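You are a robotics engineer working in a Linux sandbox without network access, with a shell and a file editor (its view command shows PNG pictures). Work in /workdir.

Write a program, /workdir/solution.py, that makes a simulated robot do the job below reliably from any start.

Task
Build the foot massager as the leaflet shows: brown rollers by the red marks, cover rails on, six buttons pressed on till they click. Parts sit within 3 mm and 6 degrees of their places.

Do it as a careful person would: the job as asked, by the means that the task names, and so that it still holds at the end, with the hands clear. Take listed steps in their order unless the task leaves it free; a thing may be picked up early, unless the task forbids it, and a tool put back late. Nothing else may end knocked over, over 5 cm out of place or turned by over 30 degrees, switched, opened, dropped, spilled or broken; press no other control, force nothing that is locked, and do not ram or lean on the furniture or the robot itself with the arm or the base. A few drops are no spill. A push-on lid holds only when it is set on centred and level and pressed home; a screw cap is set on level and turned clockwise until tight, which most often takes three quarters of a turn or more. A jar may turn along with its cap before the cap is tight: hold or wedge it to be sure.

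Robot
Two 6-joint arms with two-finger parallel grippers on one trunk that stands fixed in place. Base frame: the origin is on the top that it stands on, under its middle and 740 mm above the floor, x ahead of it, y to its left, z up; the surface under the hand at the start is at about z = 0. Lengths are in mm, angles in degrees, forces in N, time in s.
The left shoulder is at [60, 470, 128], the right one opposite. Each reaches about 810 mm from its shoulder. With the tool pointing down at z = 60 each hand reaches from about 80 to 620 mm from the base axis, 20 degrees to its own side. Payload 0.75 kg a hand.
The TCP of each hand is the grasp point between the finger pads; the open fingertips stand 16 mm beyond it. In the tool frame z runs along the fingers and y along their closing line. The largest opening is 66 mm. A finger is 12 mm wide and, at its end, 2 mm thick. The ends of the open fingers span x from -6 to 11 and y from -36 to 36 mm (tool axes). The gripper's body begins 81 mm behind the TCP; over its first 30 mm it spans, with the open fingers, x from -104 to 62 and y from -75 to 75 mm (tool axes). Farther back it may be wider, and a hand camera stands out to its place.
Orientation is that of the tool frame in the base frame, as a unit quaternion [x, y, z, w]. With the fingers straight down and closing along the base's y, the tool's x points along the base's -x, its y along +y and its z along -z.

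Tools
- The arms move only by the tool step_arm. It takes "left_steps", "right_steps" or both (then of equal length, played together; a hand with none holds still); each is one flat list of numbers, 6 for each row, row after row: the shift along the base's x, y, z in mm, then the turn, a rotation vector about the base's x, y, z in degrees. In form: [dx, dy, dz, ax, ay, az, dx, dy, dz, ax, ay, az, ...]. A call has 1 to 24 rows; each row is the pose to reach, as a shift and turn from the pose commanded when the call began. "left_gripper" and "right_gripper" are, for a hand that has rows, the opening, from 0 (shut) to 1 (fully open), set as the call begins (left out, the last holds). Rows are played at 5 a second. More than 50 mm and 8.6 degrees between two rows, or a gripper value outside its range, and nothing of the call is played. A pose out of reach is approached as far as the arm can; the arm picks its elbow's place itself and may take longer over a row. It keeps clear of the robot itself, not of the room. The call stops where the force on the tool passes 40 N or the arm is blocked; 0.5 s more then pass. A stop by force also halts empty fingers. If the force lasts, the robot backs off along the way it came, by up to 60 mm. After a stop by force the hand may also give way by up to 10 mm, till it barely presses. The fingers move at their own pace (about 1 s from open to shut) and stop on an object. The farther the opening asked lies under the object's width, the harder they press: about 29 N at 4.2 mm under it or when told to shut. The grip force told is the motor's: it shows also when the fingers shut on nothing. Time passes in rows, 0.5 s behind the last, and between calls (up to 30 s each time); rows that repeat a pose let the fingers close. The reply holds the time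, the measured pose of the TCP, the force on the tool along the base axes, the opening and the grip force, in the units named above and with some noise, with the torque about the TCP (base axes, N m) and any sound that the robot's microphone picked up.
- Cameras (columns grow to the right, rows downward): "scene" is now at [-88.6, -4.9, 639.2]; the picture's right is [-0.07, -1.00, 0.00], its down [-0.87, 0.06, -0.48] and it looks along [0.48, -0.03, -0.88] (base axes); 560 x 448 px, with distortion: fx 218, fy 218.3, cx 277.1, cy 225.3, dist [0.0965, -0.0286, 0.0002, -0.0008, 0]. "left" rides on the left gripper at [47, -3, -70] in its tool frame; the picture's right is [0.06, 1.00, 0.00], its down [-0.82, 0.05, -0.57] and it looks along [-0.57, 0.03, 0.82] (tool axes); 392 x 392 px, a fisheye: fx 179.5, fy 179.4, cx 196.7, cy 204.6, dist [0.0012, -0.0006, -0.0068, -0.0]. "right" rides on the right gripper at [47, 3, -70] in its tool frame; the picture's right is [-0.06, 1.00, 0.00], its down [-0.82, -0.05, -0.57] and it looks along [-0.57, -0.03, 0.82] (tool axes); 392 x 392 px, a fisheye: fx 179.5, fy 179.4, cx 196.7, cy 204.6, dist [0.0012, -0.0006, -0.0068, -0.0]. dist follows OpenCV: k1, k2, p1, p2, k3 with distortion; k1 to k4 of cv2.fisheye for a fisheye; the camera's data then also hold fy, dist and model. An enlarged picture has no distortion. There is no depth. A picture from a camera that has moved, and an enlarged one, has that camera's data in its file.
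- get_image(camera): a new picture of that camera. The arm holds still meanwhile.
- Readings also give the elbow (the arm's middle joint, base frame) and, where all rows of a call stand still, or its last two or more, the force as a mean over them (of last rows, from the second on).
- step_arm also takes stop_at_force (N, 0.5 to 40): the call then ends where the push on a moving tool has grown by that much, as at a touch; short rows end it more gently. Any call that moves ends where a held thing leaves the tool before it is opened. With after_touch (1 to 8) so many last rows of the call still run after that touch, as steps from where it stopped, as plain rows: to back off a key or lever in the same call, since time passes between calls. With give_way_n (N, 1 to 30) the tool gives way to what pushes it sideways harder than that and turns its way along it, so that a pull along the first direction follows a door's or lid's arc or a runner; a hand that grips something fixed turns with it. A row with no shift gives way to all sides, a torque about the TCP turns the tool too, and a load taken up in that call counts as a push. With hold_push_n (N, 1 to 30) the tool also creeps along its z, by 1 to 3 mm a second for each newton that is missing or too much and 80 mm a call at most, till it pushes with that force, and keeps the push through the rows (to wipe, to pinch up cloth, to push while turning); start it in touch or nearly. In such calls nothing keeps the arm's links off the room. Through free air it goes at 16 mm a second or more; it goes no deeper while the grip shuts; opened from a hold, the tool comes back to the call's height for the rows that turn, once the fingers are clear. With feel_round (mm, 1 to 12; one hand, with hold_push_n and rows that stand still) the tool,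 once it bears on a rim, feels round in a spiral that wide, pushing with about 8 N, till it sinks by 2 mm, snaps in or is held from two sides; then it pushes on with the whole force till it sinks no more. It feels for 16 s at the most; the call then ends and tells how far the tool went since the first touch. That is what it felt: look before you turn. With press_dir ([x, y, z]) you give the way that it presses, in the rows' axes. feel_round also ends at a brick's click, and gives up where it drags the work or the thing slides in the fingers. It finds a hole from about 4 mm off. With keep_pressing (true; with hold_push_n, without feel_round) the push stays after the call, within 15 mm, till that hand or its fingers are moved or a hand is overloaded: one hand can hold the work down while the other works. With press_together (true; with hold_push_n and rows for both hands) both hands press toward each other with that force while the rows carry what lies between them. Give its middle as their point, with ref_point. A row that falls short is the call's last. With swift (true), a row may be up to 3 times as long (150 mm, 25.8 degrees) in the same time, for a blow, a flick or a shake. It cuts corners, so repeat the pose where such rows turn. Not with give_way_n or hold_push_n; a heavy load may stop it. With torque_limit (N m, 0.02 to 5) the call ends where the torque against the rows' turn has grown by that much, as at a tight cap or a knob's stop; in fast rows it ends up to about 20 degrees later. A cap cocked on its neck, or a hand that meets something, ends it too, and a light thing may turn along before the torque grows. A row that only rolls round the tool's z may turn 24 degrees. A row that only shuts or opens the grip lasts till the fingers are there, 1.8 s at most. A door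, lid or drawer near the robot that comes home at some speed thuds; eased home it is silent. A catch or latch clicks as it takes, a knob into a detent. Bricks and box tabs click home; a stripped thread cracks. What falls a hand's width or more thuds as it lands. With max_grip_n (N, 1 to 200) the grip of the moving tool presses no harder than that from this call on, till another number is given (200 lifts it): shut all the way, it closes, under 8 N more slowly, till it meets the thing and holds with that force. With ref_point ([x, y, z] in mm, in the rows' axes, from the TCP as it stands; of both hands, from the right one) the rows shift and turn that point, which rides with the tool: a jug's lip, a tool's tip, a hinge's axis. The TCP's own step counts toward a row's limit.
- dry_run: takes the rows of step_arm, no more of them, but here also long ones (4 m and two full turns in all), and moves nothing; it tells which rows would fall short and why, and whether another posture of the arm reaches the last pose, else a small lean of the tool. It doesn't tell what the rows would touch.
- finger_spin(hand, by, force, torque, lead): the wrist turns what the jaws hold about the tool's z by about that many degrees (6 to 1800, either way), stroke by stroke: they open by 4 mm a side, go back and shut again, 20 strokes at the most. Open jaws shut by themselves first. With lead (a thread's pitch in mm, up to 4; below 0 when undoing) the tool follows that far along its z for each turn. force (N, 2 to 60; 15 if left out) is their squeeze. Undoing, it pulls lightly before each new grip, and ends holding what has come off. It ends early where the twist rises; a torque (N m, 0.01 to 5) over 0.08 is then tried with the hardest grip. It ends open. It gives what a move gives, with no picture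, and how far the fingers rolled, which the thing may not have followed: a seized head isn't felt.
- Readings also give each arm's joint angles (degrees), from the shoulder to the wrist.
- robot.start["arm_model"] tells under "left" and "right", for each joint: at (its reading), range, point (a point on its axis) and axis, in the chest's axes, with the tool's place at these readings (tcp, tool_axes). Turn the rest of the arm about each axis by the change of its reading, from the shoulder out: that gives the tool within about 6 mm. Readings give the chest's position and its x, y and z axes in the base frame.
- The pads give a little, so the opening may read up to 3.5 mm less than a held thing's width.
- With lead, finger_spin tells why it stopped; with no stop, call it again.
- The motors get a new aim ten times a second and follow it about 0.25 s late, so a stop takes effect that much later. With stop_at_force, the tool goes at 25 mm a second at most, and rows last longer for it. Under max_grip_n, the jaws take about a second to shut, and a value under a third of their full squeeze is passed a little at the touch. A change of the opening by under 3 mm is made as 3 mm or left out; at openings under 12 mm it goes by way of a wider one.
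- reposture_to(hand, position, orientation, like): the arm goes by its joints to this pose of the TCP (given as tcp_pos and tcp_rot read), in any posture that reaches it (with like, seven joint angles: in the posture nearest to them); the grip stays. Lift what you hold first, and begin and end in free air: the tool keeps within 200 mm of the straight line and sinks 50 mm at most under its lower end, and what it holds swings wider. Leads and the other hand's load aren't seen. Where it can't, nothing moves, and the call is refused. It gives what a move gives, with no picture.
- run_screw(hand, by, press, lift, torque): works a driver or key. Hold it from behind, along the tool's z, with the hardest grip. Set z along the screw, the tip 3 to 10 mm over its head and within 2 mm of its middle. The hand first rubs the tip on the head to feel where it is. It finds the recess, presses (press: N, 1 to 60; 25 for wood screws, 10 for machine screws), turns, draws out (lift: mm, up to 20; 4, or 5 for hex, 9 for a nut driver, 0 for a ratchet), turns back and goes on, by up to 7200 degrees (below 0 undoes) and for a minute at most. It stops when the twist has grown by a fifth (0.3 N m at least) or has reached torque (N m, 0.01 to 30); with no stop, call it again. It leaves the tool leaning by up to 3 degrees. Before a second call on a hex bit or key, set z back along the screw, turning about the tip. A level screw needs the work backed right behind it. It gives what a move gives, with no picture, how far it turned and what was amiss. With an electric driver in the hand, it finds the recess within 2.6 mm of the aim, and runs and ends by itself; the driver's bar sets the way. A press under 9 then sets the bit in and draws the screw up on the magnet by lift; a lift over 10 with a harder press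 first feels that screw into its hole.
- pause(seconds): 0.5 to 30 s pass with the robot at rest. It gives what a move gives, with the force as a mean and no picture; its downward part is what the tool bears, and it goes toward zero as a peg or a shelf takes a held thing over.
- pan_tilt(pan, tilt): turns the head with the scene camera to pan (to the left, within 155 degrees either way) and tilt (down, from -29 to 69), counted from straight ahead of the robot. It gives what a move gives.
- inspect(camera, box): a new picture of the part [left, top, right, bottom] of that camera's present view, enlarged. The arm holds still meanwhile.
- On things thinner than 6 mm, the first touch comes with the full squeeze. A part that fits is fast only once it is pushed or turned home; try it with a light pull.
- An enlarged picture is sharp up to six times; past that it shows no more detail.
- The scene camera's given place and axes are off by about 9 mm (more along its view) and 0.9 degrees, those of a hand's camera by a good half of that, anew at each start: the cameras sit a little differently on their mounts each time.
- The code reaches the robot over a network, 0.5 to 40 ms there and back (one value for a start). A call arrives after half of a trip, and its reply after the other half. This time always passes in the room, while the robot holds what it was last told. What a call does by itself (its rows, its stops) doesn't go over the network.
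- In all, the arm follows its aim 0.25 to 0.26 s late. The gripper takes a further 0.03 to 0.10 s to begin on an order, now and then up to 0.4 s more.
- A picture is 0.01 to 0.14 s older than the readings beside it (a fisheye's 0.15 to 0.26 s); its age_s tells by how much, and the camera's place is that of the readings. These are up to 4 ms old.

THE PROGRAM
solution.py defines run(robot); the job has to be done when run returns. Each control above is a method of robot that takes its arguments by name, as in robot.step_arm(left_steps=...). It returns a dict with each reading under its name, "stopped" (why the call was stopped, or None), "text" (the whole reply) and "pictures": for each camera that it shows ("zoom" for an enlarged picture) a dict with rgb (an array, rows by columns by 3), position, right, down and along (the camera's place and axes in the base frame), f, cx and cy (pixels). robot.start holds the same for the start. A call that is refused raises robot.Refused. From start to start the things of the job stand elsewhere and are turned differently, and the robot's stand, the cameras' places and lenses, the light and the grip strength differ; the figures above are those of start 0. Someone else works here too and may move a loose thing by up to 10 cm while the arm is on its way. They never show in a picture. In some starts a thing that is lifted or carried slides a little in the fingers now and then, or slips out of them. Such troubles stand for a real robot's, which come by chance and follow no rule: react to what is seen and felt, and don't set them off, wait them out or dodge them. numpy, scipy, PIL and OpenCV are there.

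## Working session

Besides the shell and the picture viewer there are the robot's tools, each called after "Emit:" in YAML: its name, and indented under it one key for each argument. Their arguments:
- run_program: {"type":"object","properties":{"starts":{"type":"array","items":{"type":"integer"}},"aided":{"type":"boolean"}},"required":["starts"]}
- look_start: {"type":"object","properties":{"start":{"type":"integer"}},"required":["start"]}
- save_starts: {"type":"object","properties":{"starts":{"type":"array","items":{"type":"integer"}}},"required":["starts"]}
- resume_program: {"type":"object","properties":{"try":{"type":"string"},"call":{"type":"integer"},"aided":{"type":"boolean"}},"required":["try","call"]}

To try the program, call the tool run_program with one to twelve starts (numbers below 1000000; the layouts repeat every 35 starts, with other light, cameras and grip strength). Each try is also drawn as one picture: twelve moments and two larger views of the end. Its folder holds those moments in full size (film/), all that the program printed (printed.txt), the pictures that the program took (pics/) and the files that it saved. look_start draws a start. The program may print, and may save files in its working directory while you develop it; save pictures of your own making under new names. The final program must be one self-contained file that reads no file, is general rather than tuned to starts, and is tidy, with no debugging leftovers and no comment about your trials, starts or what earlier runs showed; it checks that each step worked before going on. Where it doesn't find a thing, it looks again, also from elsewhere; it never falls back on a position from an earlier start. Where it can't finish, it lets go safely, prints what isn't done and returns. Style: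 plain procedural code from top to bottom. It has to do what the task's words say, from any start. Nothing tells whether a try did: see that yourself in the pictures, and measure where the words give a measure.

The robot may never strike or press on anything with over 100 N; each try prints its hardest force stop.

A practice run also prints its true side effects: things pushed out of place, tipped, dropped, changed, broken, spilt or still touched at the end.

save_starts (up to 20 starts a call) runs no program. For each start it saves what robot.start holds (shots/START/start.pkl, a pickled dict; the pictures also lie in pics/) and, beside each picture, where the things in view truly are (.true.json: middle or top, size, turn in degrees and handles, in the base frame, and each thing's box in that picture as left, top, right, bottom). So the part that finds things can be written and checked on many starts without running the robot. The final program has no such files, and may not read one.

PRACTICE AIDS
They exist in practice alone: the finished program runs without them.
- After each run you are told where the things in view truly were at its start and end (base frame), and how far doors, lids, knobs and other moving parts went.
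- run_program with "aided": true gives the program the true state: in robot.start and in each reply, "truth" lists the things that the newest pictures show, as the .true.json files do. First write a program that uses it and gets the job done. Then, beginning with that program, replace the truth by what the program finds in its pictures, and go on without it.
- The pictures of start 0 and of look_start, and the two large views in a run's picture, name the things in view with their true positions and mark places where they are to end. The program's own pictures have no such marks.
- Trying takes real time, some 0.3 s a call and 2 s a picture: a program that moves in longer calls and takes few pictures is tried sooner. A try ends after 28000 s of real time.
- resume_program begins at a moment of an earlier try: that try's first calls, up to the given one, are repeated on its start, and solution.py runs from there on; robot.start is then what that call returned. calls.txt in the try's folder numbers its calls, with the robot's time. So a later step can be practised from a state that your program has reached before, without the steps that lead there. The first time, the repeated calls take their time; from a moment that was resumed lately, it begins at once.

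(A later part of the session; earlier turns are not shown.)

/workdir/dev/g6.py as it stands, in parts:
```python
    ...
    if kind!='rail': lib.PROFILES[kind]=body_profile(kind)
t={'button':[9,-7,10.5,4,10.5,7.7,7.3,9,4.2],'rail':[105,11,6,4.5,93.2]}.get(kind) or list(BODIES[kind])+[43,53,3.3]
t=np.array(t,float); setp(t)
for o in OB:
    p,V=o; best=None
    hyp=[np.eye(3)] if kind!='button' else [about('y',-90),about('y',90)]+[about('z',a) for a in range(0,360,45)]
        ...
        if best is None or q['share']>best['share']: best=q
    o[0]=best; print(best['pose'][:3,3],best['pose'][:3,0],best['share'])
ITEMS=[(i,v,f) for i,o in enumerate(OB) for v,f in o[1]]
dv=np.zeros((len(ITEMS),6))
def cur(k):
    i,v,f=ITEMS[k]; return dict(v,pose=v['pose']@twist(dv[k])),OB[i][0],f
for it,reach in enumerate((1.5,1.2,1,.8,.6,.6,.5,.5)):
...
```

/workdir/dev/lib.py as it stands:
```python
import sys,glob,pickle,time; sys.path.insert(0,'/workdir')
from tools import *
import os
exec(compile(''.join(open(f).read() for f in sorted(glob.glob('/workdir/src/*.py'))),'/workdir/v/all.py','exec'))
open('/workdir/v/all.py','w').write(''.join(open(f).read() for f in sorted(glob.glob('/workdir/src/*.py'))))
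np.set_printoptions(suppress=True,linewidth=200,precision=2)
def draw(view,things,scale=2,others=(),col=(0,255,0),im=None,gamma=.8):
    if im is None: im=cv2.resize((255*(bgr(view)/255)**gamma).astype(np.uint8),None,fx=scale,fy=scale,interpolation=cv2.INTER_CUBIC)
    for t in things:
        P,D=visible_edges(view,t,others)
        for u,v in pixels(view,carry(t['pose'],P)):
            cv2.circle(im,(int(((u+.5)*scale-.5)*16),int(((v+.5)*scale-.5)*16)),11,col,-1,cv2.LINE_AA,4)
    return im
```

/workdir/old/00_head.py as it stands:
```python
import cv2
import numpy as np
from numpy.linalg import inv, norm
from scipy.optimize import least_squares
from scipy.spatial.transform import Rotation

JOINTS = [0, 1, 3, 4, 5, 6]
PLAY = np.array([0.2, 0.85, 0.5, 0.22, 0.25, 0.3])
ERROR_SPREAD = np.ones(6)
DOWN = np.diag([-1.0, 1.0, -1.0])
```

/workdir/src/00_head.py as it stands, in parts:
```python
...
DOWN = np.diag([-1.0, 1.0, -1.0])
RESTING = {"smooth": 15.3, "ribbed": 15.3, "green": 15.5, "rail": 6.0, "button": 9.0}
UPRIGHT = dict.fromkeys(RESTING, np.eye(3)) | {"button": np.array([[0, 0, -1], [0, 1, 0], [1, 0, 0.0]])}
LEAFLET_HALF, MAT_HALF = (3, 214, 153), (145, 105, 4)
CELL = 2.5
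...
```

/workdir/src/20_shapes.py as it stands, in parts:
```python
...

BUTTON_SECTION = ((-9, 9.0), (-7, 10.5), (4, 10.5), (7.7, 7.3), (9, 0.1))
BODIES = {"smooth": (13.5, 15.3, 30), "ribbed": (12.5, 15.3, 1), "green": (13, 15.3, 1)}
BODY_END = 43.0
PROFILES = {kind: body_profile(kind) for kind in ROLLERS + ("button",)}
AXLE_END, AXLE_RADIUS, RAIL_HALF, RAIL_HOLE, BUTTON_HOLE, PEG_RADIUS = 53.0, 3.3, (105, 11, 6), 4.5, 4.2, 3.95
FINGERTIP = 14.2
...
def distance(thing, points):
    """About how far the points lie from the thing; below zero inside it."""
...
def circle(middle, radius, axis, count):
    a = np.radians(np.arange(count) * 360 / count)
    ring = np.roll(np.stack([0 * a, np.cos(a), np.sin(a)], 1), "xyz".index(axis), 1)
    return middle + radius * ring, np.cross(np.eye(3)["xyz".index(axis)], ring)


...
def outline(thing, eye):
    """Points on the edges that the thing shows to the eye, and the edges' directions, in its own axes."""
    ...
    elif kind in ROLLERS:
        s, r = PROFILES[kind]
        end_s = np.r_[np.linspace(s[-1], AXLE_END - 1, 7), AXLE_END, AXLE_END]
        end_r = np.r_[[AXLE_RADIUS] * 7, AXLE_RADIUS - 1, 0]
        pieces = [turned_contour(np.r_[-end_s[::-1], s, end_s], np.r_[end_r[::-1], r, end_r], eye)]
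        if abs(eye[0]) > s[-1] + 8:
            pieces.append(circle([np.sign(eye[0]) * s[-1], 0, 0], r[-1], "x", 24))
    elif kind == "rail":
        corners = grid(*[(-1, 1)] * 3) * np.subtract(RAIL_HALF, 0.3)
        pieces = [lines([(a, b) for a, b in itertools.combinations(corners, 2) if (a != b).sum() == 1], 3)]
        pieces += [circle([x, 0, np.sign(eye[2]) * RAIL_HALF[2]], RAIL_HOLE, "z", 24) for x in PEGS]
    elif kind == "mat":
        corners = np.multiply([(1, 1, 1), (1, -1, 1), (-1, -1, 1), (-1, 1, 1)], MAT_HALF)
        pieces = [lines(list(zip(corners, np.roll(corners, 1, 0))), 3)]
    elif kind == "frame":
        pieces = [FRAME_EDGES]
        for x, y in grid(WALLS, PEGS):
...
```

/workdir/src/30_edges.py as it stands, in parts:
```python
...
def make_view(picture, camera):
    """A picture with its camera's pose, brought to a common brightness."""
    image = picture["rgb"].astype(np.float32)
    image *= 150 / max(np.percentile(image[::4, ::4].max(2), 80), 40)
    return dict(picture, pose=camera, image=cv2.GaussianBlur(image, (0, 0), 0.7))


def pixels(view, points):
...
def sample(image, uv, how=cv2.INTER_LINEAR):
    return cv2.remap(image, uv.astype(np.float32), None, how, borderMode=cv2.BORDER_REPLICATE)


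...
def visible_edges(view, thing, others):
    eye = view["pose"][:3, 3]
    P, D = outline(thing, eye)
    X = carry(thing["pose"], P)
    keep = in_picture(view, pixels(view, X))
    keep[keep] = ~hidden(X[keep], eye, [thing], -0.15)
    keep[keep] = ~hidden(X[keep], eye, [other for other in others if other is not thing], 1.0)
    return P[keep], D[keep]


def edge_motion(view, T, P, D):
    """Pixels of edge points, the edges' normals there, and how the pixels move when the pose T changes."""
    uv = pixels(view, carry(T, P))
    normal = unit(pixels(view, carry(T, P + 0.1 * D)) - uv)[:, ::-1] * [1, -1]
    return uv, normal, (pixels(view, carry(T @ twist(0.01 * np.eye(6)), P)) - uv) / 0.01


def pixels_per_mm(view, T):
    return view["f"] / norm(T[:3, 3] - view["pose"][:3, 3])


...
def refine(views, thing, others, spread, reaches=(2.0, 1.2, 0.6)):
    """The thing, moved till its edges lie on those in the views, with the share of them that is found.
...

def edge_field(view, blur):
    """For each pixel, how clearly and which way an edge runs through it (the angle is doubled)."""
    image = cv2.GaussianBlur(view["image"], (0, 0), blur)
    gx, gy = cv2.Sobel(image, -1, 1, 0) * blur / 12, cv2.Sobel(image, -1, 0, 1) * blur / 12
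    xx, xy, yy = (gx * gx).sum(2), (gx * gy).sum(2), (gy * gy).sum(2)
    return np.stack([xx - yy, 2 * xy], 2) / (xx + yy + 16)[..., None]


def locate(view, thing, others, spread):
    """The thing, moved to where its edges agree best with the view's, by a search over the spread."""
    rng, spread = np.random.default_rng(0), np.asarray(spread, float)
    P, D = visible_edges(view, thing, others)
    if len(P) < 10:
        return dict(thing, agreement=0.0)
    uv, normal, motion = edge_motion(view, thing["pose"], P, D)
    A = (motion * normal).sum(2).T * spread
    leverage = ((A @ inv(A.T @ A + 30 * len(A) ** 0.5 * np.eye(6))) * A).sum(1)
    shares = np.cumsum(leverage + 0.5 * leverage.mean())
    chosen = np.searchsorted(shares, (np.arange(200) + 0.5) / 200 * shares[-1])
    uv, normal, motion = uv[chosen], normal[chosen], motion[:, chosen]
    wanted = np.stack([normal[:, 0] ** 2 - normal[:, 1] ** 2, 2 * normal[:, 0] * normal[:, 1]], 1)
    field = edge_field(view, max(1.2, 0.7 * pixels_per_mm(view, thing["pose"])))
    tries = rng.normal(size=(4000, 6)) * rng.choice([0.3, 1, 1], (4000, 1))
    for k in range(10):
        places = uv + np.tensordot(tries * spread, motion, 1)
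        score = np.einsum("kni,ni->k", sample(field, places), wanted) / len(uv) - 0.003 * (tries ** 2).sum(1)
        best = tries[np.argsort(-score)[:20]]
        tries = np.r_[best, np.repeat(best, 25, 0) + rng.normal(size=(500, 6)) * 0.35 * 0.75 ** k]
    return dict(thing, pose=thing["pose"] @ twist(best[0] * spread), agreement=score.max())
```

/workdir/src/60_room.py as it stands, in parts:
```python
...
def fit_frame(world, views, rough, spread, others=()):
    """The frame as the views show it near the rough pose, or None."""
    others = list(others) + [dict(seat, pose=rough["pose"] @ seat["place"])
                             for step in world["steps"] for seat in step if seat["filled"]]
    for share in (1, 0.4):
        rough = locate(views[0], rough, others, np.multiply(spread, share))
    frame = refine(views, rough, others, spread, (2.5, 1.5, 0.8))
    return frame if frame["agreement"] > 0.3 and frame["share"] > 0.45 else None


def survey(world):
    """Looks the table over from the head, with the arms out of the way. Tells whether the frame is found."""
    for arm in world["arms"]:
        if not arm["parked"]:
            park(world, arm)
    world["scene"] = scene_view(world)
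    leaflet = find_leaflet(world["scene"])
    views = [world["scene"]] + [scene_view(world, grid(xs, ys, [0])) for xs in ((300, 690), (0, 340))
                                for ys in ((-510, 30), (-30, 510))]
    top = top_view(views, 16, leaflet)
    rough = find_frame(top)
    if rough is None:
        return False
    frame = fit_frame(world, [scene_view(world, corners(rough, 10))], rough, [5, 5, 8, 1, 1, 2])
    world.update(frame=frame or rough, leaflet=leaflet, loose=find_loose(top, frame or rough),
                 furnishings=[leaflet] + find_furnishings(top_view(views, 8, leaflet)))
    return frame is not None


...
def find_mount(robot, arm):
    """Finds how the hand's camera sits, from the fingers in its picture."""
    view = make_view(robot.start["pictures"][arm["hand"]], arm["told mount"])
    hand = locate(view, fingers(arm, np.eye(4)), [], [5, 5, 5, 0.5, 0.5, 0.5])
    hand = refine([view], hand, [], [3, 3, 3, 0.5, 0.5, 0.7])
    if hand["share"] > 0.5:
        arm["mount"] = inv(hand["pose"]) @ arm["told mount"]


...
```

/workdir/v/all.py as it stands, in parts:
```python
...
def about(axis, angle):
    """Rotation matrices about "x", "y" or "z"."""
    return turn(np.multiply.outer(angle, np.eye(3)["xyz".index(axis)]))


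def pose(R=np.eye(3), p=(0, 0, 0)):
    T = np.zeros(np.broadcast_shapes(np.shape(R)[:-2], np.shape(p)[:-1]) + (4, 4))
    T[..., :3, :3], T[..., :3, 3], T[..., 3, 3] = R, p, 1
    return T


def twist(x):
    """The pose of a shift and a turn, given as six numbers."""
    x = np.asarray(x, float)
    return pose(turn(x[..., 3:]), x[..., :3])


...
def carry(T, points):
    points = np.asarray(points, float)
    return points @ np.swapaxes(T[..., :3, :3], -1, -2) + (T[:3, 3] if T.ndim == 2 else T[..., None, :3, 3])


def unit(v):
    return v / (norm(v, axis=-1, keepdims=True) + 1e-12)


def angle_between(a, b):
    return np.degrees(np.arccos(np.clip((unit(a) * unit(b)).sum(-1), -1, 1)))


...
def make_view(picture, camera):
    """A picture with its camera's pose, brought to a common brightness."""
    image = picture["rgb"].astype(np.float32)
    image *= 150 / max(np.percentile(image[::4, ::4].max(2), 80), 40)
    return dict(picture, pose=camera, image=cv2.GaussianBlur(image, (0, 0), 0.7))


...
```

View /workdir/v/a.png

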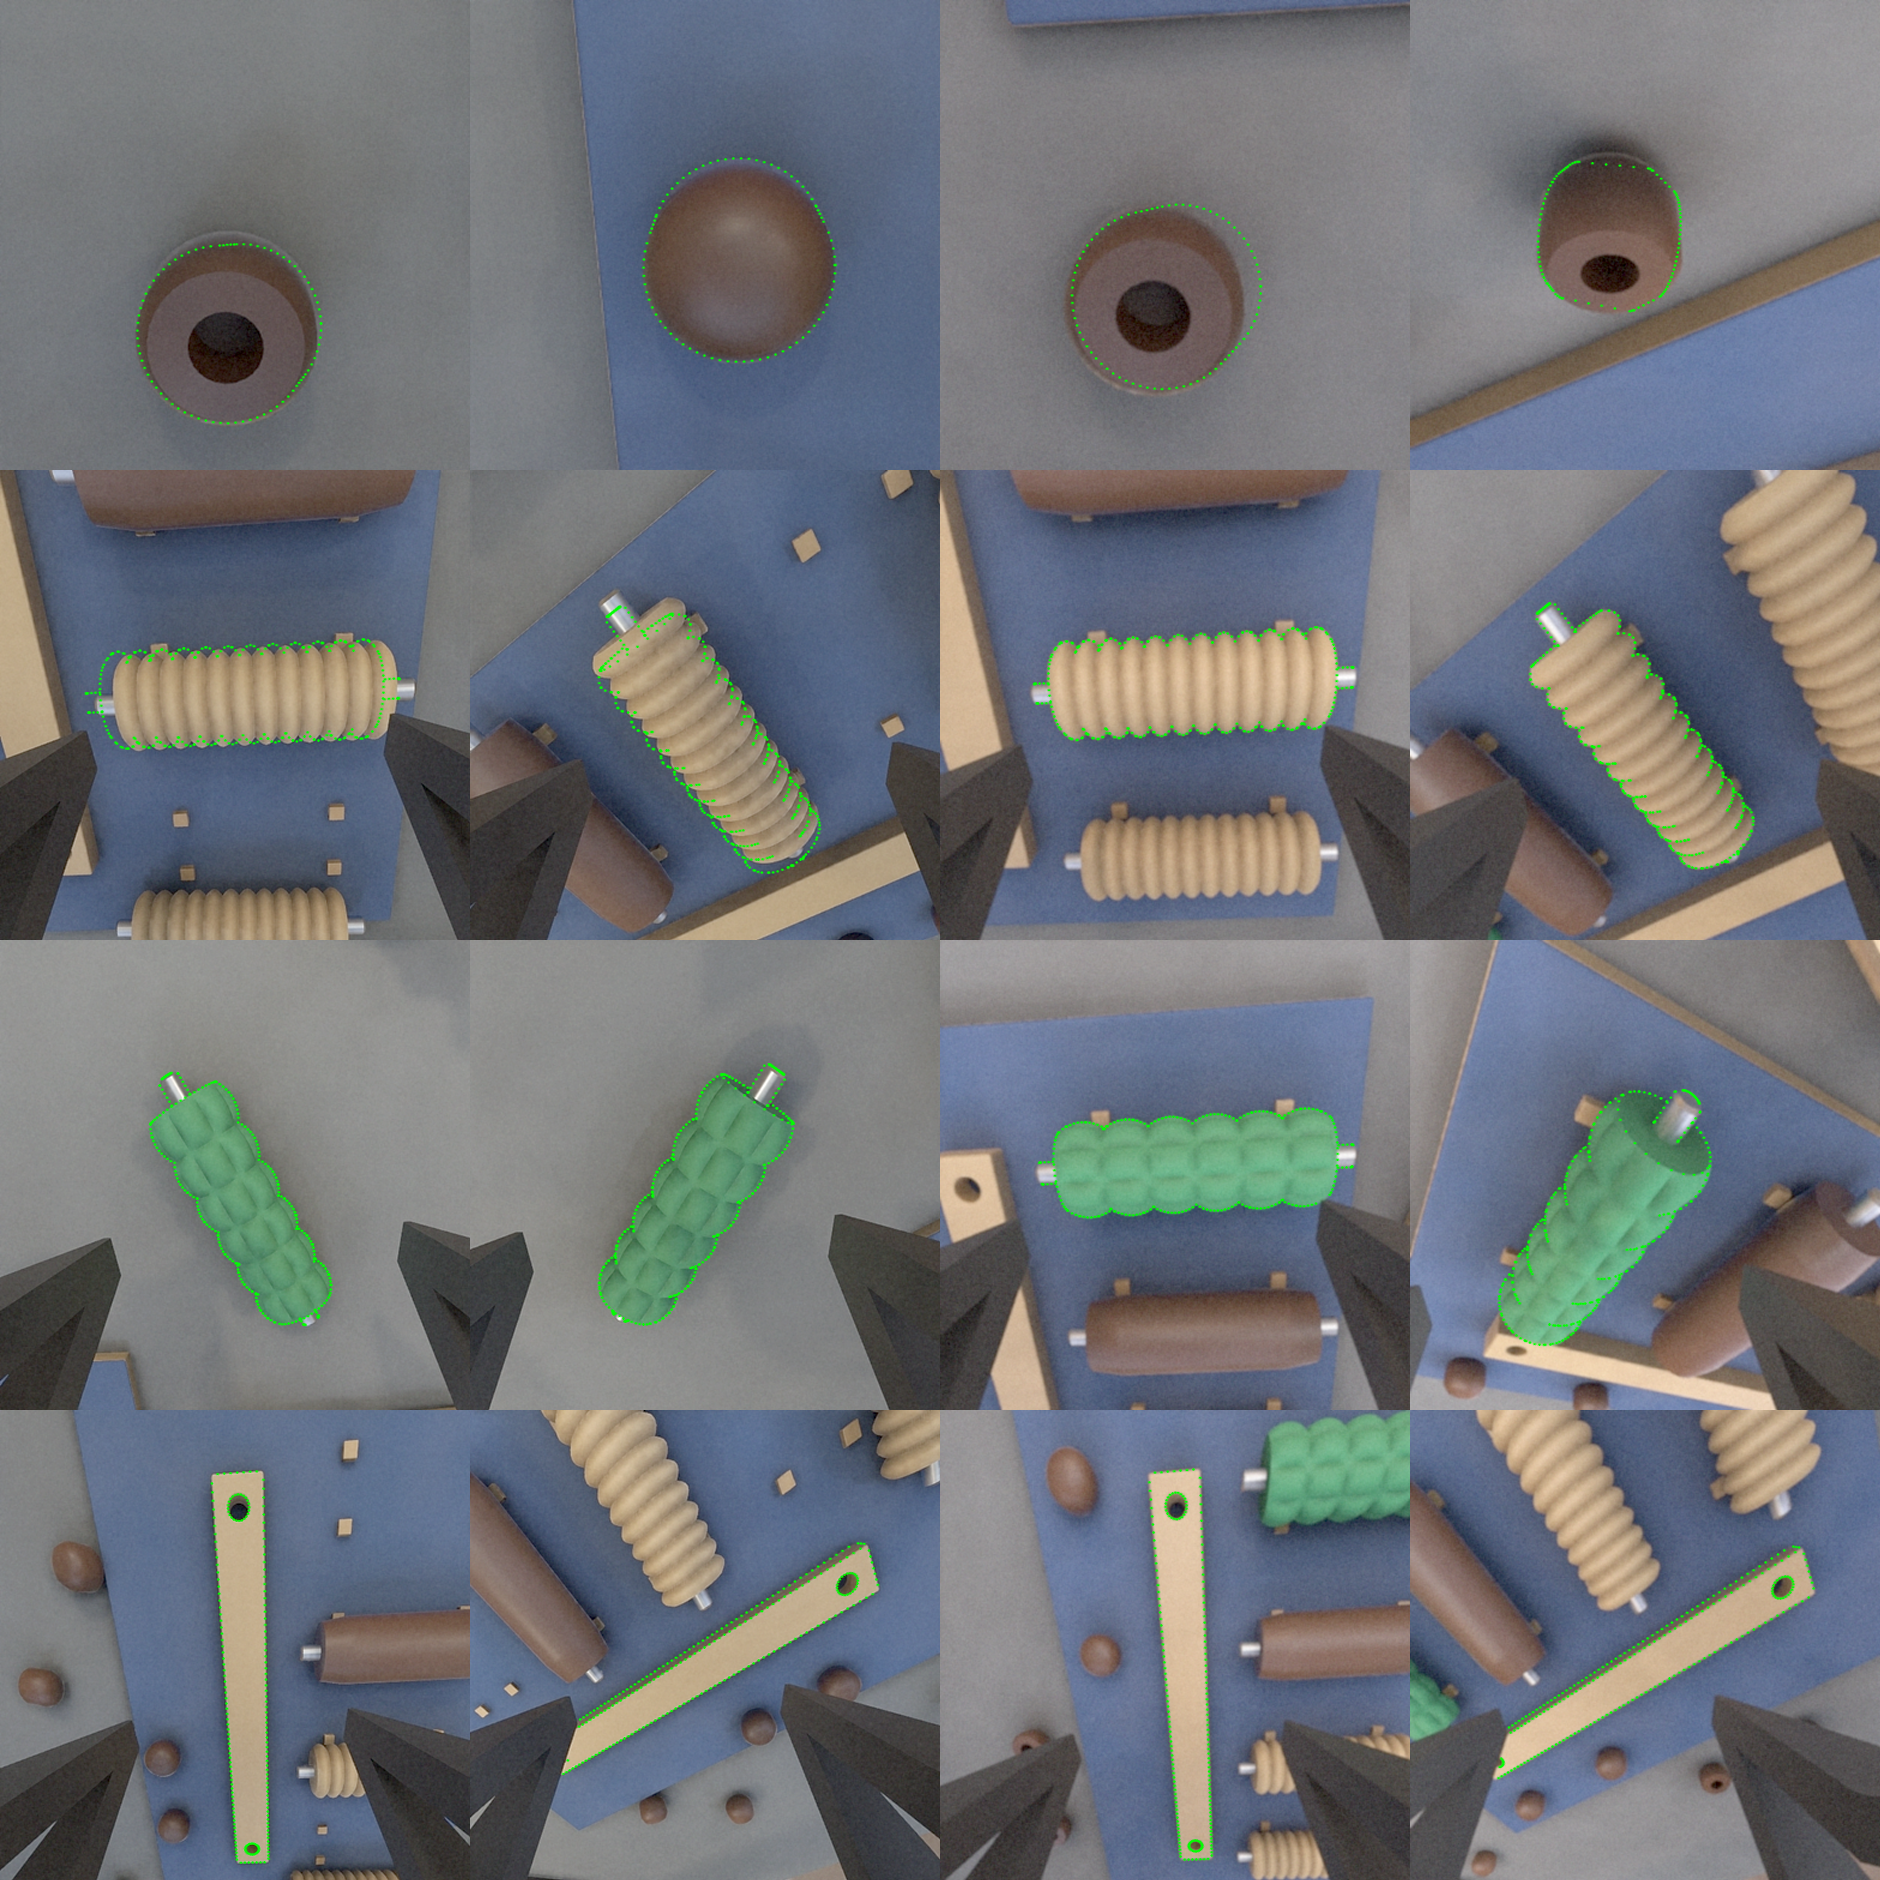

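```bash
cd /workdir && python3 - <<'E'
s=open('src/30_edges.py').read()
s=s.replace('''    P, D = outline(thing, eye)
    X = carry(thing["pose"], P)
''','''    P, D = outline(thing, eye)
    _, spaced = np.unique(np.round(P / (0.8 if thing["kind"] == "button" else 1.3)) @ [1, 1e3, 1e6], return_index=True)
    P, D = P[spaced], D[spaced]
    X = carry(thing["pose"], P)
''')
a=s.index('def edge_field')
s=s[:a]+'''def edge_field(view, blur):
    """For each pixel, which way an edge runs through it (the angle is doubled) and which way it gets redder."""
    if blur not in view["fields"]:
        image = cv2.GaussianBlur(view["image"], (0, 0), blur)
        gx, gy = cv2.Sobel(image, -1, 1, 0) * blur / 12, cv2.Sobel(image, -1, 0, 1) * blur / 12
        xx, xy, yy = (gx * gx).sum(2), (gx * gy).sum(2), (gy * gy).sum(2)
        tint = np.log((image[..., 0] + 6) / (image[..., 1] + 6))
        redder = np.stack([cv2.Sobel(tint, -1, 1, 0), cv2.Sobel(tint, -1, 0, 1)], 2) * blur / 8
        view["fields"][blur] = np.dstack([np.stack([xx - yy, 2 * xy], 2) / (xx + yy + 16)[..., None],
                                          redder / np.hypot(norm(redder, axis=2), 0.04)[..., None]])
    return view["fields"][blur]


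def expected_edges(view, thing, others, blur):
    """The view's edge field, and for the thing's edges their pixels, their motion and the field they call for."""
    P, D = visible_edges(view, thing, others)
    uv, normal, motion = edge_motion(view, thing["pose"], P, D)
    X = carry(thing["pose"], P)
    across = unit(np.cross(X - view["pose"][:3, 3], D @ thing["pose"][:3, :3].T))
    inwards = (distance(thing, X + 0.8 * across) < -0.1) * 1.0 - (distance(thing, X - 0.8 * across) < -0.1)
    inwards *= np.sign(((pixels(view, X + across) - uv) * normal).sum(1)) * REDNESS.get(thing["kind"], 0)
    wanted = np.c_[normal[:, 0] ** 2 - normal[:, 1] ** 2, 2 * normal[:, 0] * normal[:, 1], inwards[:, None] * normal]
    field = edge_field(view, max(1.25, np.round(4 * blur * pixels_per_mm(view, thing["pose"])) / 4))
    return field, uv, normal, motion, wanted


def agreements(views, thing, others):
    """For each point of the thing's edges, how well the views bear it out."""
    found = [np.zeros(1)]
    for view in views:
        field, uv, _, _, wanted = expected_edges(view, thing, others, 0.35)
        found += [(sample(field, uv[None])[0] * wanted).sum(1)] if len(uv) else []
    return np.concatenate(found)


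def locate(views, thing, others, spread):
    """The thing, moved to where its edges agree best with the views, by a search over the spread."""
    rng, spread, clues = np.random.default_rng(0), np.asarray(spread, float), []
    for view in views:
        field, uv, normal, motion, wanted = expected_edges(view, thing, others, 0.7)
        if len(uv) >= 10:
            A = (motion * normal).sum(2).T * spread
            leverage = ((A @ inv(A.T @ A + 30 * len(A) ** 0.5 * np.eye(6))) * A).sum(1)
            shares = np.cumsum(leverage + 0.5 * leverage.mean())
            chosen = np.searchsorted(shares, (np.arange(160) + 0.5) / 160 * shares[-1])
            clues.append((field, uv[chosen], motion[:, chosen], wanted[chosen].astype(np.float32)))
    if not clues:
        return dict(thing, agreement=0.0)
    tries = rng.normal(size=(4000, 6)) * rng.choice([0.3, 1, 1], (4000, 1))
    for k in range(10):
        score = np.mean([np.einsum("kni,ni->k", sample(field, uv + np.tensordot(tries * spread, motion, 1)), wanted)
                         for field, uv, motion, wanted in clues], 0) / 160 - 0.003 * (tries ** 2).sum(1)
        best = tries[np.argsort(-score)[:20]]
        tries = np.r_[best, np.repeat(best, 25, 0) + rng.normal(size=(500, 6)) * 0.35 * 0.75 ** k]
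    return dict(thing, pose=thing["pose"] @ twist(best[0] * spread), agreement=score.max())


'''
s=s.replace('image=cv2.GaussianBlur(image, (0, 0), 0.7))','image=cv2.GaussianBlur(image, (0, 0), 0.7), fields={})')
open('src/30_edges.py','w').write(s)
s=open('src/00_head.py').read()
s=s.replace('LEAFLET_HALF,','REDNESS = {"smooth": 0.7, "ribbed": 0.7, "green": -0.7, "rail": 0.7, "button": 0.7, "mat": -0.7}\nLEAFLET_HALF,')
open('src/00_head.py','w').write(s)
s=open('src/60_room.py').read()
s=s.replace('locate(views[0], rough','locate(views[:1], rough').replace('locate(view, fingers','locate([view], fingers')
s=s.replace('''def survey(world):''','''def fit_part(views, rough, others, spread):
    """The part as the views show it near the rough pose, with how well they bear it out."""
    part = locate(views, rough, others, spread)
    part = refine(views, locate(views, part, others, np.multiply(spread, 0.5)), others, spread, (1.5, 1.0, 0.7))
    return dict(part, agreement=agreements(views, part, others).mean())


def fit_button(views, rough, others):
    """As fit_part, for a button that may stand or lie any way round."""
    middle = fit_part(views, rough, others, [6, 6, 6, 0.01, 0.01, 0.01])["pose"][:3, 3]
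    axes = [(0, -90), (0, 90)] + [(yaw, slope) for slope in (-50, 0, 50) for yaw in range(0, 360, 45)]
    best = (-np.inf, None)
    for yaw, slope in axes:
        part = dict(rough, pose=pose(about("z", yaw) @ about("y", slope), middle))
        part = refine(views, part, others, [3, 3, 3, 0.01, 20, 20], (3.0, 2.0, 1.2, 0.8))
        found = agreements(views, part, others)
        best = max(best, ((found - 0.35).sum(), dict(part, agreement=found.mean())), key=lambda pair: pair[0])
    return best[1]


def survey(world):''')
open('src/60_room.py','w').write(s)
s=open('src/20_shapes.py').read()
s=s.replace('((-9, 9.0), (-7, 10.5), (4, 10.5), (7.7, 7.3), (9, 0.1))','((-9, 9.0), (-7.4, 10.3), (3.5, 10.5), (7.2, 7.9), (9, 0.1))')
s=s.replace('{"smooth": (13.5, 15.3, 30), "ribbed": (12.5, 15.3, 1), "green": (13, 15.3, 1)}','{"smooth": (13.7, 15.8, 31), "ribbed": (12.9, 15.8, 0.95), "green": (13.2, 15.7, 0.8)}').replace('BODY_END = 43.0','BODY_END = 43.4')
s=s.replace('53.0, 3.3, (105, 11, 6), 4.5, 4.2, 3.95','53.0, 3.25, (105, 11, 6), 4.6, 4.3, 3.95').replace('np.subtract(RAIL_HALF, 0.3)','RAIL_HALF')
open('src/20_shapes.py','w').write(s)
s=open('dev/g6.py').read()
a=s.index("    p,V=o; best=None"); b=s.index("    o[0]=best")
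s=s[:a]+'''    p,V=o; W=[v for v,f in V]; t0=time.time()
    if kind=='button':
        for i in range(len(W)):
            for ws in ([W[i]],[W[i],W[i-1]]):
                q=fit_button(ws,p,[]); print('   ',len(ws),q['pose'][:3,3],q['pose'][:3,0],'%.2f'%q['agreement'],end='')
            print()
        best=fit_button(W[:3],p,[])
    else:
        for v,f in V:
            q=fit_part([v],p,[f],[5,5,5,.01 if kind!='rail' else 2,4,5]); print(q['pose'][:3,3].round(1),'%.2f'%q['agreement'],end='')
        print(); best=fit_part(W[:3],p,[],[5,5,5,.01 if kind!='rail' else 2,4,5])
    print(time.time()-t0,end=' ')
'''+s[b:]
s=s.replace("[9,-7,10.5,4,10.5,7.7,7.3,9,4.2]","[9,-7.4,10.3,3.5,10.5,7.2,7.9,9,4.3]").replace("[43,53,3.3]","[43.4,53,3.25]").replace("dict(v,pose=v['pose']@twist(dv[k]))","dict(v,pose=v['pose']@twist(dv[k]))")
open('dev/g6.py','w').write(s)
E
export OMP_NUM_THREADS=1 OPENBLAS_NUM_THREADS=1; (python3 dev/g6.py button > v/o1 2>&1 &  (for k in smooth ribbed green rail; do python3 dev/g6.py $k; done) > v/o2 2>&1; wait); cat v/o1 v/o2
```

```text
    1 [ 499.51 -383.31   10.82] [ 0.01  0.   -1.  ] 1.16    2 [ 498.91 -383.55   10.44] [-0.06 -0.02 -1.  ] 0.87
    1 [ 500.27 -383.91    9.76] [ 0.01  0.01 -1.  ] 1.21    2 [ 500.49 -383.53    9.37] [ 0.05 -0.   -1.  ] 1.26
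    1 [ 498.57 -382.89    9.32] [-0.    0.05 -1.  ] 1.26    2 [ 499.1  -384.64   10.93] [ 0.03 -0.06 -1.  ] 0.99
    1 [ 498.99 -384.48    9.82] [ 0.01  0.   -1.  ] 1.16    2 [ 499.02 -384.07   10.96] [ 0.01 -0.   -1.  ] 1.11
    1 [ 499.27 -385.65    8.85] [ 0.01 -0.01 -1.  ] 1.11    2 [ 498.92 -384.64    9.5 ] [ 0.01  0.01 -1.  ] 1.11
6.871271133422852 [ 499.97 -383.64    9.65] [ 0.02 -0.02 -1.  ] 0.6269035532994924
    1 [ 433.32 -328.36    8.98] [-0.09  0.83  0.54] 1.49    2 [ 430.08 -329.85   17.92] [-0.05  0.04  1.  ] 1.07
    1 [ 429.18 -332.85   20.47] [-0.03 -0.09  1.  ] 1.32    2 [ 430.91 -329.46   17.58] [-0.33 -0.12  0.94] 1.44
    1 [ 428.72 -327.42    9.32] [ 0.03 -0.98  0.18] 1.40    2 [ 430.35 -330.96   19.15] [ 0.04 -0.07  1.  ] 1.29
    1 [ 430.74 -329.83   16.44] [-0.53  0.03 -0.85] 1.04    2 [ 429.81 -329.83   17.68] [0.32 0.   0.95] 1.38
    1 [ 430.07 -330.53   17.88] [0.16 0.46 0.87] 1.52    2 [ 430.65 -329.84   18.77] [0.01 0.31 0.95] 1.31
    1 [ 429.14 -330.59   16.65] [-0.19  0.42  0.89] 1.34    2 [ 429.62 -331.05   16.85] [0.01 0.01 1.  ] 1.29
7.549238204956055 [ 430.77 -329.87   15.31] [ 0.1  -0.01 -0.99] 0.5561224489795918
    1 [ 381.94 -330.18    7.78] [-0.95  0.03  0.32] 1.48    2 [ 379.53 -330.76   18.07] [-0.05  0.1   0.99] 1.15
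    1 [ 379.18 -333.2    20.68] [ 0.02 -0.09  1.  ] 1.37    2 [ 380.51 -330.13   17.68] [-0.1  -0.    0.99] 1.47
    1 [ 378.73 -327.71   13.92] [-0.12  0.45  0.89] 1.40    2 [ 380.24 -331.11   19.25] [ 0.02 -0.03  1.  ] 1.35
    1 [ 380.71 -330.32   18.39] [0.38 0.01 0.93] 1.46    2 [ 379.87 -330.6    15.17] [ 0.03 -0.08 -1.  ] 1.01
    1 [ 380.53 -330.28   19.81] [0.18 0.45 0.88] 1.47    2 [ 380.59 -330.36   18.82] [0.   0.34 0.94] 1.31
    1 [ 379.   -330.78   17.57] [-0.19  0.41  0.89] 1.32    2 [ 379.62 -331.51   17.38] [-0.03  0.01  1.  ] 1.26
7.538293838500977 [ 380.03 -330.35   18.41] [-0.07  0.06  1.  ] 0.73828125
    1 [ 340.8  -396.38   -0.92] [-0.3  -0.93  0.22] 1.23    2 [ 336.64 -396.06   12.33] [0.55 0.06 0.84] 0.99
    1 [ 337.41 -394.3    11.76] [ 0.23  0.97 -0.01] 1.25    2 [ 337.18 -394.34   11.75] [ 0.18  0.98 -0.01] 1.21
    1 [ 336.26 -393.6    10.96] [ 0.22  0.98 -0.  ] 1.30    2 [ 337.24 -394.38   11.97] [ 0.23  0.97 -0.  ] 1.10
    1 [ 336.08 -395.39   10.26] [0.2  0.98 0.01] 1.50    2 [ 336.48 -394.18   12.64] [0.22 0.97 0.01] 1.32
    1 [ 336.68 -395.76   10.16] [ 0.25  0.97 -0.03] 1.35    2 [ 336.25 -395.16   10.73] [ 0.23  0.97 -0.02] 1.41
6.094172477722168 [ 337.29 -394.21   11.75] [ 0.22  0.97 -0.  ] 0.7596439169139466
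    1 [ 531.87 -338.21    8.38] [ 0.06 -0.02 -1.  ] 1.29    2 [ 530.96 -338.09    9.64] [ 0.02 -0.01 -1.  ] 1.09
    1 [ 530.88 -336.92    8.02] [ 0.01  0.01 -1.  ] 1.22    2 [ 530.51 -337.8     8.85] [-0.06  0.02 -1.  ] 1.04
    1 [ 529.66 -338.28    8.87] [-0.01  0.   -1.  ] 1.13    2 [ 529.82 -338.48    9.44] [ 0. -0. -1.] 1.13
    1 [ 529.86 -340.28    6.88] [-0.03 -0.04 -1.  ] 1.21    2 [ 529.9  -338.52    9.63] [-0.02  0.02 -1.  ] 1.03
    1 [ 531.83 -340.42    7.69] [ 0.01 -0.02 -1.  ] 1.18    2 [ 530.7  -338.87    9.21] [ 0.   -0.01 -1.  ] 1.09
6.128300428390503 [ 529.94 -338.39    9.37] [ 0.01 -0.   -1.  ] 0.731457800511509
    1 [ 436.62 -382.56    8.49] [ 0.06 -0.01 -1.  ] 1.32    2 [ 435.76 -382.48    8.76] [ 0.  0. -1.] 1.08
    1 [ 436.28 -381.08    7.8 ] [ 0.01  0.01 -1.  ] 1.19    2 [ 435.63 -382.26    8.87] [-0.02  0.01 -1.  ] 1.11
    1 [ 434.67 -381.67    7.47] [-0.01  0.04 -1.  ] 1.21    2 [ 435.08 -382.73    9.34] [ 0. -0. -1.] 1.11
    1 [ 435.43 -384.33    7.07] [ 0.02 -0.02 -1.  ] 1.15    2 [ 435.44 -382.76    9.74] [ 0.02  0.03 -1.  ] 1.00
    1 [ 436.79 -385.07    6.55] [ 0.01 -0.02 -1.  ] 1.20    2 [ 435.72 -383.68    8.06] [ 0.   -0.02 -1.  ] 1.10
5.973117113113403 [ 435.24 -382.58    9.24] [ 0.01 -0.   -1.  ] 0.75
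    1 [ 372.68 -381.93    8.42] [ 0.07 -0.01 -1.  ] 1.35    2 [ 372.35 -381.88    9.44] [ 0.06 -0.01 -1.  ] 1.20
    1 [ 371.83 -380.74    7.38] [ 0.01  0.01 -1.  ] 1.19    2 [ 371.62 -381.42    8.08] [-0.04  0.03 -1.  ] 1.09
    1 [ 370.69 -381.04    7.49] [-0.02  0.05 -1.  ] 1.25    2 [ 371.04 -381.81    8.48] [ 0. -0. -1.] 1.15
    1 [ 369.98 -382.49    8.16] [-0.02 -0.   -1.  ] 1.22    2 [ 371.12 -382.19    9.26] [-0.01  0.01 -1.  ] 1.14
    1 [ 371.05 -384.03    6.95] [-0.03 -0.05 -1.  ] 1.24    2 [ 371.83 -382.53    9.7 ] [ 0. -0. -1.] 1.11
    1 [ 373.21 -384.39    7.27] [ 0.01 -0.02 -1.  ] 1.20    2 [ 371.91 -382.63    9.03] [-0.   -0.01 -1.  ] 1.08
7.6160054206848145 [ 371.13 -381.78    8.48] [ 0.01  0.   -1.  ] 0.8015267175572519
    1 [ 322.72 -326.5     7.23] [-0.67  0.63  0.39] 1.47    2 [ 320.83 -327.19   17.75] [-0.1   0.01  1.  ] 1.44
    1 [ 318.91 -329.83   18.89] [ 0.01 -0.06  1.  ] 1.39    2 [ 321.04 -327.11   16.55] [-0.1  -0.    0.99] 1.44
    1 [ 319.19 -325.05    8.17] [ 0.66 -0.75  0.08] 1.32    2 [ 320.35 -327.62   16.69] [ 0.02 -0.06  1.  ] 1.39
    1 [ 322.9  -327.76   19.07] [ 0.08 -0.02  1.  ] 1.34    2 [ 320.38 -327.82   17.4 ] [ 0.03 -0.03  1.  ] 1.37
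    1 [ 320.59 -328.33   15.1 ] [0.1  0.15 0.98] 1.48    2 [ 321.1  -327.63   17.35] [0.11 0.14 0.98] 1.40
    1 [ 321.56 -328.8    16.49] [-0.   -0.06  1.  ] 1.37    2 [ 321.19 -327.74   17.1 ] [0.04 0.13 0.99] 1.39
7.485340356826782 [ 320.66 -327.29   16.81] [-0.06  0.02  1.  ] 0.708171206225681
button [ 9.   -6.34 10.46  3.32 10.36  7.12  8.02  9.43  4.27] sd [0.01 0.06 0.02 0.06 0.02 0.07 0.06 0.21 0.01] res 0.06649548294849897 dv [0.23 0.18 0.16 0.06 0.08 0.02]
[ 499.02 -384.03   10.83] [ 0.01  0.01 -1.  ]
[ 430.39 -329.89   15.24] [ 0.06  0.01 -1.  ]
[ 380.01 -330.45   18.54] [-0.01  0.01  1.  ]
[ 336.58 -394.44   11.46] [ 0.22  0.97 -0.  ]
[ 530.38 -338.45    9.73] [ 0. -0. -1.]
[ 435.51 -382.82    9.27] [ 0.01 -0.   -1.  ]
[ 371.54 -382.28    9.35] [ 0. -0. -1.]
[ 320.87 -327.49   17.15] [-0.04 -0.    1.  ]
[ 322.1 -197.8   25.8] 1.43[ 322.3 -199.5   25.7] 1.15[ 321.8 -198.4   26.7] 1.30[ 322.7 -197.4   25.2] 1.24[ 322.1 -197.8   25.8] 1.33[ 320.5 -197.    25.6] 1.16[ 320.3 -200.2   22.8] 0.83[ 321.8 -196.    24.7] 1.24[ 323.2 -201.2   26.4] 1.08
1.338045597076416 [ 321.82 -198.03   26.31] [ 0.    1.   -0.01] 0.6819672131147541
[ 323.6 -201.2   24.7] 1.43[ 322.8 -202.2   24.3] 1.16[ 322.9 -201.8   25.4] 1.22[ 323.3 -201.5   24.5] 1.10[ 323.4 -200.7   24.8] 1.17[ 321.8 -201.7   22.7] 0.77[ 324.2 -199.8   24.9] 1.21[ 322.6 -204.3   24.4] 1.05
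1.1436147689819336 [ 322.87 -201.48   24.33] [ 0.    1.   -0.01] 0.4746317512274959
smooth [13.83 15.94 31.24 43.55 52.85  3.14] sd [0.02 0.02 0.12 0.04 0.07 0.03] res 0.11165296385696902 dv [0.26 0.26 0.33 0.1  0.11 0.07]
[ 322.02 -198.13   25.05] [ 0.  1. -0.]
[ 323.23 -201.46   24.12] [ 0.  1. -0.]
[ 388.1 -196.9   26. ] 1.22[ 387.7 -199.7   26.5] 0.87[ 388.2 -197.7   26.1] 1.11[ 389.4 -197.    25.9] 1.01[ 387.8 -197.1   25.8] 1.18[ 387.3 -196.4   25. ] 0.93[ 388.  -195.9   26. ] 0.68[ 389.1 -201.5   28.2] 0.59
1.1618518829345703 [ 388.36 -197.39   24.95] [-0.    1.    0.02] 0.6361767728674204
[ 389.4 -201.6   25. ] 1.18[ 388.4 -203.4   24.9] 0.85[ 389.2 -202.4   25.2] 1.05[ 390.5 -202.    24.9] 0.90[ 389.8 -202.    25. ] 1.12[ 389.1 -200.4   25.1] 0.90[ 390.5 -200.3   24.6] 0.72[ 389.  -204.8   23.3] 0.71
1.2018091678619385 [ 389.11 -201.96   23.98] [0.01 1.   0.  ] 0.638974358974359
ribbed [13.31 16.06  1.01 43.58 53.07  3.33] sd [0.02 0.02 0.02 0.04 0.07 0.03] res 0.06381629873139133 dv [0.25 0.23 0.31 0.07 0.11 0.06]
[ 388.06 -197.77   24.76] [0. 1. 0.]
[ 389.26 -202.03   23.76] [ 0.01  1.   -0.  ]
[141.1 -77.9  15.9] 1.21[140.4 -79.6  15.4] 1.03[140.9 -78.1  15.4] 1.30[141.9 -77.5  16.1] 0.98[140.9 -77.8  15.4] 1.18[140.4 -77.7  15. ] 1.25[139.8 -81.1  13.9] 0.83[143.8 -81.9  14.1] 1.18
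1.1532108783721924 [141.1  -78.12  14.87] [0.89 0.45 0.01] 0.5926493108728943
[ 257.4 -200.4   24.6] 1.34[ 256.6 -201.6   24.2] 0.95[ 256.  -199.6   22.4] 1.08[ 257.1 -201.    24.3] 1.24[ 257.3 -200.    24.6] 0.91[ 253.9 -201.9   23.7] 0.98[ 257.8 -200.    24.3] 0.74[ 256.6 -202.4   23.4] 0.80
1.10723876953125 [ 256.74 -201.24   24.11] [ 0.01  1.   -0.  ] 0.5376811594202898
green [13.33 15.77  0.79 43.56 52.99  3.78] sd [0.02 0.02 0.02 0.04 0.07 0.02] res 0.16410088817339288 dv [0.18 0.16 0.22 0.07 0.06 0.05]
[140.97 -78.1   14.74] [0.89 0.45 0.  ]
[ 257.01 -200.85   23.54] [0.01 1.   0.  ]
[ 354.5 -278.4   14.5] 1.00[ 354.8 -276.8   13.3] 1.12[ 356.  -276.4   11.5] 1.26[ 354.8 -277.8   14.4] 1.20[ 355.3 -279.7   12. ] 1.31[ 351.9 -284.7    9.7] 1.11[ 354.1 -279.3   14.2] 1.00[ 356.3 -279.1   16.2] 1.21
0.8099038600921631 [ 355.1  -278.18   14.78] [ 1. -0. -0.] 0.7945945945945946
[ 355.  -282.3   13.9] 0.99[ 353.5 -281.3   12.6] 1.21[ 354.6 -281.5   11.5] 1.23[ 354.4 -283.    14.3] 1.19[ 355.1 -283.3   13.6] 1.29[ 354.3 -282.9   13.7] 1.07[ 355.9 -283.5   13.9] 0.97[ 354.3 -282.2   13.3] 1.14
0.8639636039733887 [ 354.31 -282.23   13.41] [ 1.   -0.01  0.  ] 0.8198924731182796
rail [105.08  10.98   5.79   4.6   93.23] sd [0.09 0.01 0.01 0.02 0.08] res 0.07465594036832189 dv [0.29 0.34 0.45 0.08 0.1  0.12]
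[ 354.87 -278.7    14.46] [ 1. -0.  0.]
[ 354.55 -282.74   13.97] [ 1.   -0.01  0.  ]
```

```bash
cd /workdir
python3 - <<'E'
s=open('src/20_shapes.py').read()
s=s.replace('((-9, 9.0), (-7.4, 10.3), (3.5, 10.5), (7.2, 7.9), (9, 0.1))','((-9, 9.0), (-6.4, 10.45), (3.3, 10.45), (7.1, 8.0), (9.2, 0.1))')
s=s.replace('{"smooth": (13.7, 15.8, 31), "ribbed": (12.9, 15.8, 0.95), "green": (13.2, 15.7, 0.8)}','{"smooth": (13.8, 15.9, 31.2), "ribbed": (13.3, 16.0, 1), "green": (13.3, 15.8, 0.8)}').replace('BODY_END = 43.4','BODY_END = 43.55')
s=s.replace('(105, 11, 6), 4.6, 4.3','(105, 11, 5.9), 4.6, 4.3')
open('src/20_shapes.py','w').write(s)
s=open('src/00_head.py').read()
s=s.replace('RESTING = {"smooth": 15.3, "ribbed": 15.3, "green": 15.5, "rail": 6.0, "button": 9.0}','''RESTING = {"smooth": 15.7, "ribbed": 15.7, "green": 15.7, "rail": 6.0, "button": 9.0}
WIDTHS = {"smooth": 31.5, "ribbed": 31.5, "green": 31.5, "rail": 22.0, "button": 21.0}''')
open('src/00_head.py','w').write(s)
s=open('src/60_room.py').read()
a=s.index('def fit_button'); b=s.index('def survey')
s=s[:a]+'''def hole_evidence(view, button):
    """Above zero where the view shows the dark hole as it should, below zero where it should but doesn't."""
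    hole = carry(button["pose"], [-RESTING["button"], 0, 0])
    if angle_between(hole - view["pose"][:3, 3], button["pose"][:3, 0]) > 72:
        return 0.0
    inner, outer = (sample(view["image"], pixels(view, carry(button["pose"], circle([-9, 0, 0], r, "x", 12)[0]))[None])
                    for r in (2.2, 6.7))
    return float(np.interp(np.median(inner[..., 0]) / np.median(outer[..., 0]), [0.65, 0.85], [1, -1]))


def fit_button(views, rough, others):
    """As fit_part, for a button that may stand or lie any way round."""
    middle = fit_part(views, rough, others, [6, 6, 6, 0.01, 0.01, 0.01])["pose"][:3, 3]
    axes = [(0, -90, 0.01), (0, 90, 5)] + [(yaw, slope, 15) for slope in (-55, 0, 55) for yaw in range(0, 360, 45)]
    fits = []
    for yaw, slope, doubt in axes:
        part = dict(rough, pose=pose(about("z", yaw) @ about("y", slope), middle))
        part = refine(views, part, others, [3, 3, 3, 0.01, doubt, doubt], (3.0, 2.0, 1.2, 0.8))
        singly = [(view, refine([view], part, others, [0.5] * 3 + [0.01] * 3, (1.0, 0.7))) for view in views]
        agreement = np.mean([agreements([view], fit, others).mean() for view, fit in singly])
        merit = agreement + 0.4 * sum(hole_evidence(view, fit) for view, fit in singly) + 0.06 * (slope == -90)
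        fits.append(dict(part, agreement=agreement, merit=merit))
    return max(fits, key=lambda fit: fit["merit"])


'''+s[b:]
open('src/60_room.py','w').write(s)
E
cat > dev/g7.py <<'E'
from lib import *
for r in ('016_start5','016_start26'):
    O,W=pickle.load(open(f'runs/{r}/log.pkl','rb'))
    for p,V in O:
        if p['kind']!='button': continue
        W=[make_view(v,v['pose']) for v,f in V]; t0=time.time()
        for i,j in ((0,1),(2,1),(0,3),(2,4),(0,4)):
            q=fit_button([W[i],W[j]],p,[]); print('%.0f'%q['pose'][2,3],q['pose'][:3,0],'%.2f %.2f'%(q['agreement'],q['merit']),end=' | ')
        print('%.1f'%((time.time()-t0)/5))
E
export OMP_NUM_THREADS=1 OPENBLAS_NUM_THREADS=1; python3 dev/g7.py
```

```text
9 [ 0.04  0.   -1.  ] 1.26 2.06 | 11 [ 0.05 -0.05 -1.  ] 1.12 1.92 | 12 [ 0.01 -0.01 -1.  ] 1.16 1.96 | 10 [-0.02  0.01 -1.  ] 1.12 1.92 | 11 [-0.  0. -1.] 1.03 1.83 | 0.9
18 [-0.  0.  1.] 1.44 1.50 | 19 [-0. -0.  1.] 1.30 1.36 | 18 [-0.14  0.    0.99] 1.45 1.45 | 19 [0.33 0.36 0.87] 1.37 1.37 | 19 [-0.32  0.08  0.94] 1.30 1.30 | 0.9
18 [-0.  0.  1.] 1.43 1.49 | 19 [ 0. -0.  1.] 1.38 1.44 | 18 [-0.  0.  1.] 1.41 1.47 | 19 [ 0. -0.  1.] 1.26 1.32 | 19 [-0.  0.  1.] 1.29 1.35 | 0.9
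12 [ 0.22  0.97 -0.01] 1.26 1.66 | 12 [ 0.23  0.97 -0.  ] 1.29 1.69 | 13 [ 0.22  0.97 -0.04] 1.36 1.36 | 12 [0.22 0.98 0.  ] 1.31 1.31 | 12 [-0.51 -0.34  0.79] 1.08 1.08 | 0.9
9 [-0.05  0.02 -1.  ] 1.13 1.93 | 9 [-0. -0. -1.] 1.14 1.94 | 11 [ 0.05 -0.01 -1.  ] 1.22 2.02 | 10 [ 0.03  0.02 -1.  ] 1.08 1.88 | 10 [ 0.   -0.01 -1.  ] 1.14 1.94 | 0.9
9 [-0.02  0.01 -1.  ] 1.16 1.96 | 9 [ 0.01 -0.   -1.  ] 1.12 1.92 | 10 [ 0.04 -0.02 -1.  ] 1.21 2.01 | 9 [ 0.01  0.01 -1.  ] 1.09 1.89 | 9 [-0.01 -0.01 -1.  ] 1.14 1.94 | 0.9
8 [-0.05  0.04 -1.  ] 1.16 1.96 | 9 [ 0.    0.01 -1.  ] 1.16 1.96 | 10 [ 0.02 -0.04 -1.  ] 1.21 2.01 | 10 [-0.01  0.   -1.  ] 1.14 1.94 | 11 [ 0.04 -0.01 -1.  ] 1.23 2.03 | 0.9
17 [-0.  0.  1.] 1.41 1.47 | 17 [ 0. -0.  1.] 1.35 1.41 | 17 [-0.  0.  1.] 1.42 1.48 | 18 [ 0. -0.  1.] 1.35 1.41 | 17 [-0.  0.  1.] 1.36 1.42 | 0.9
```

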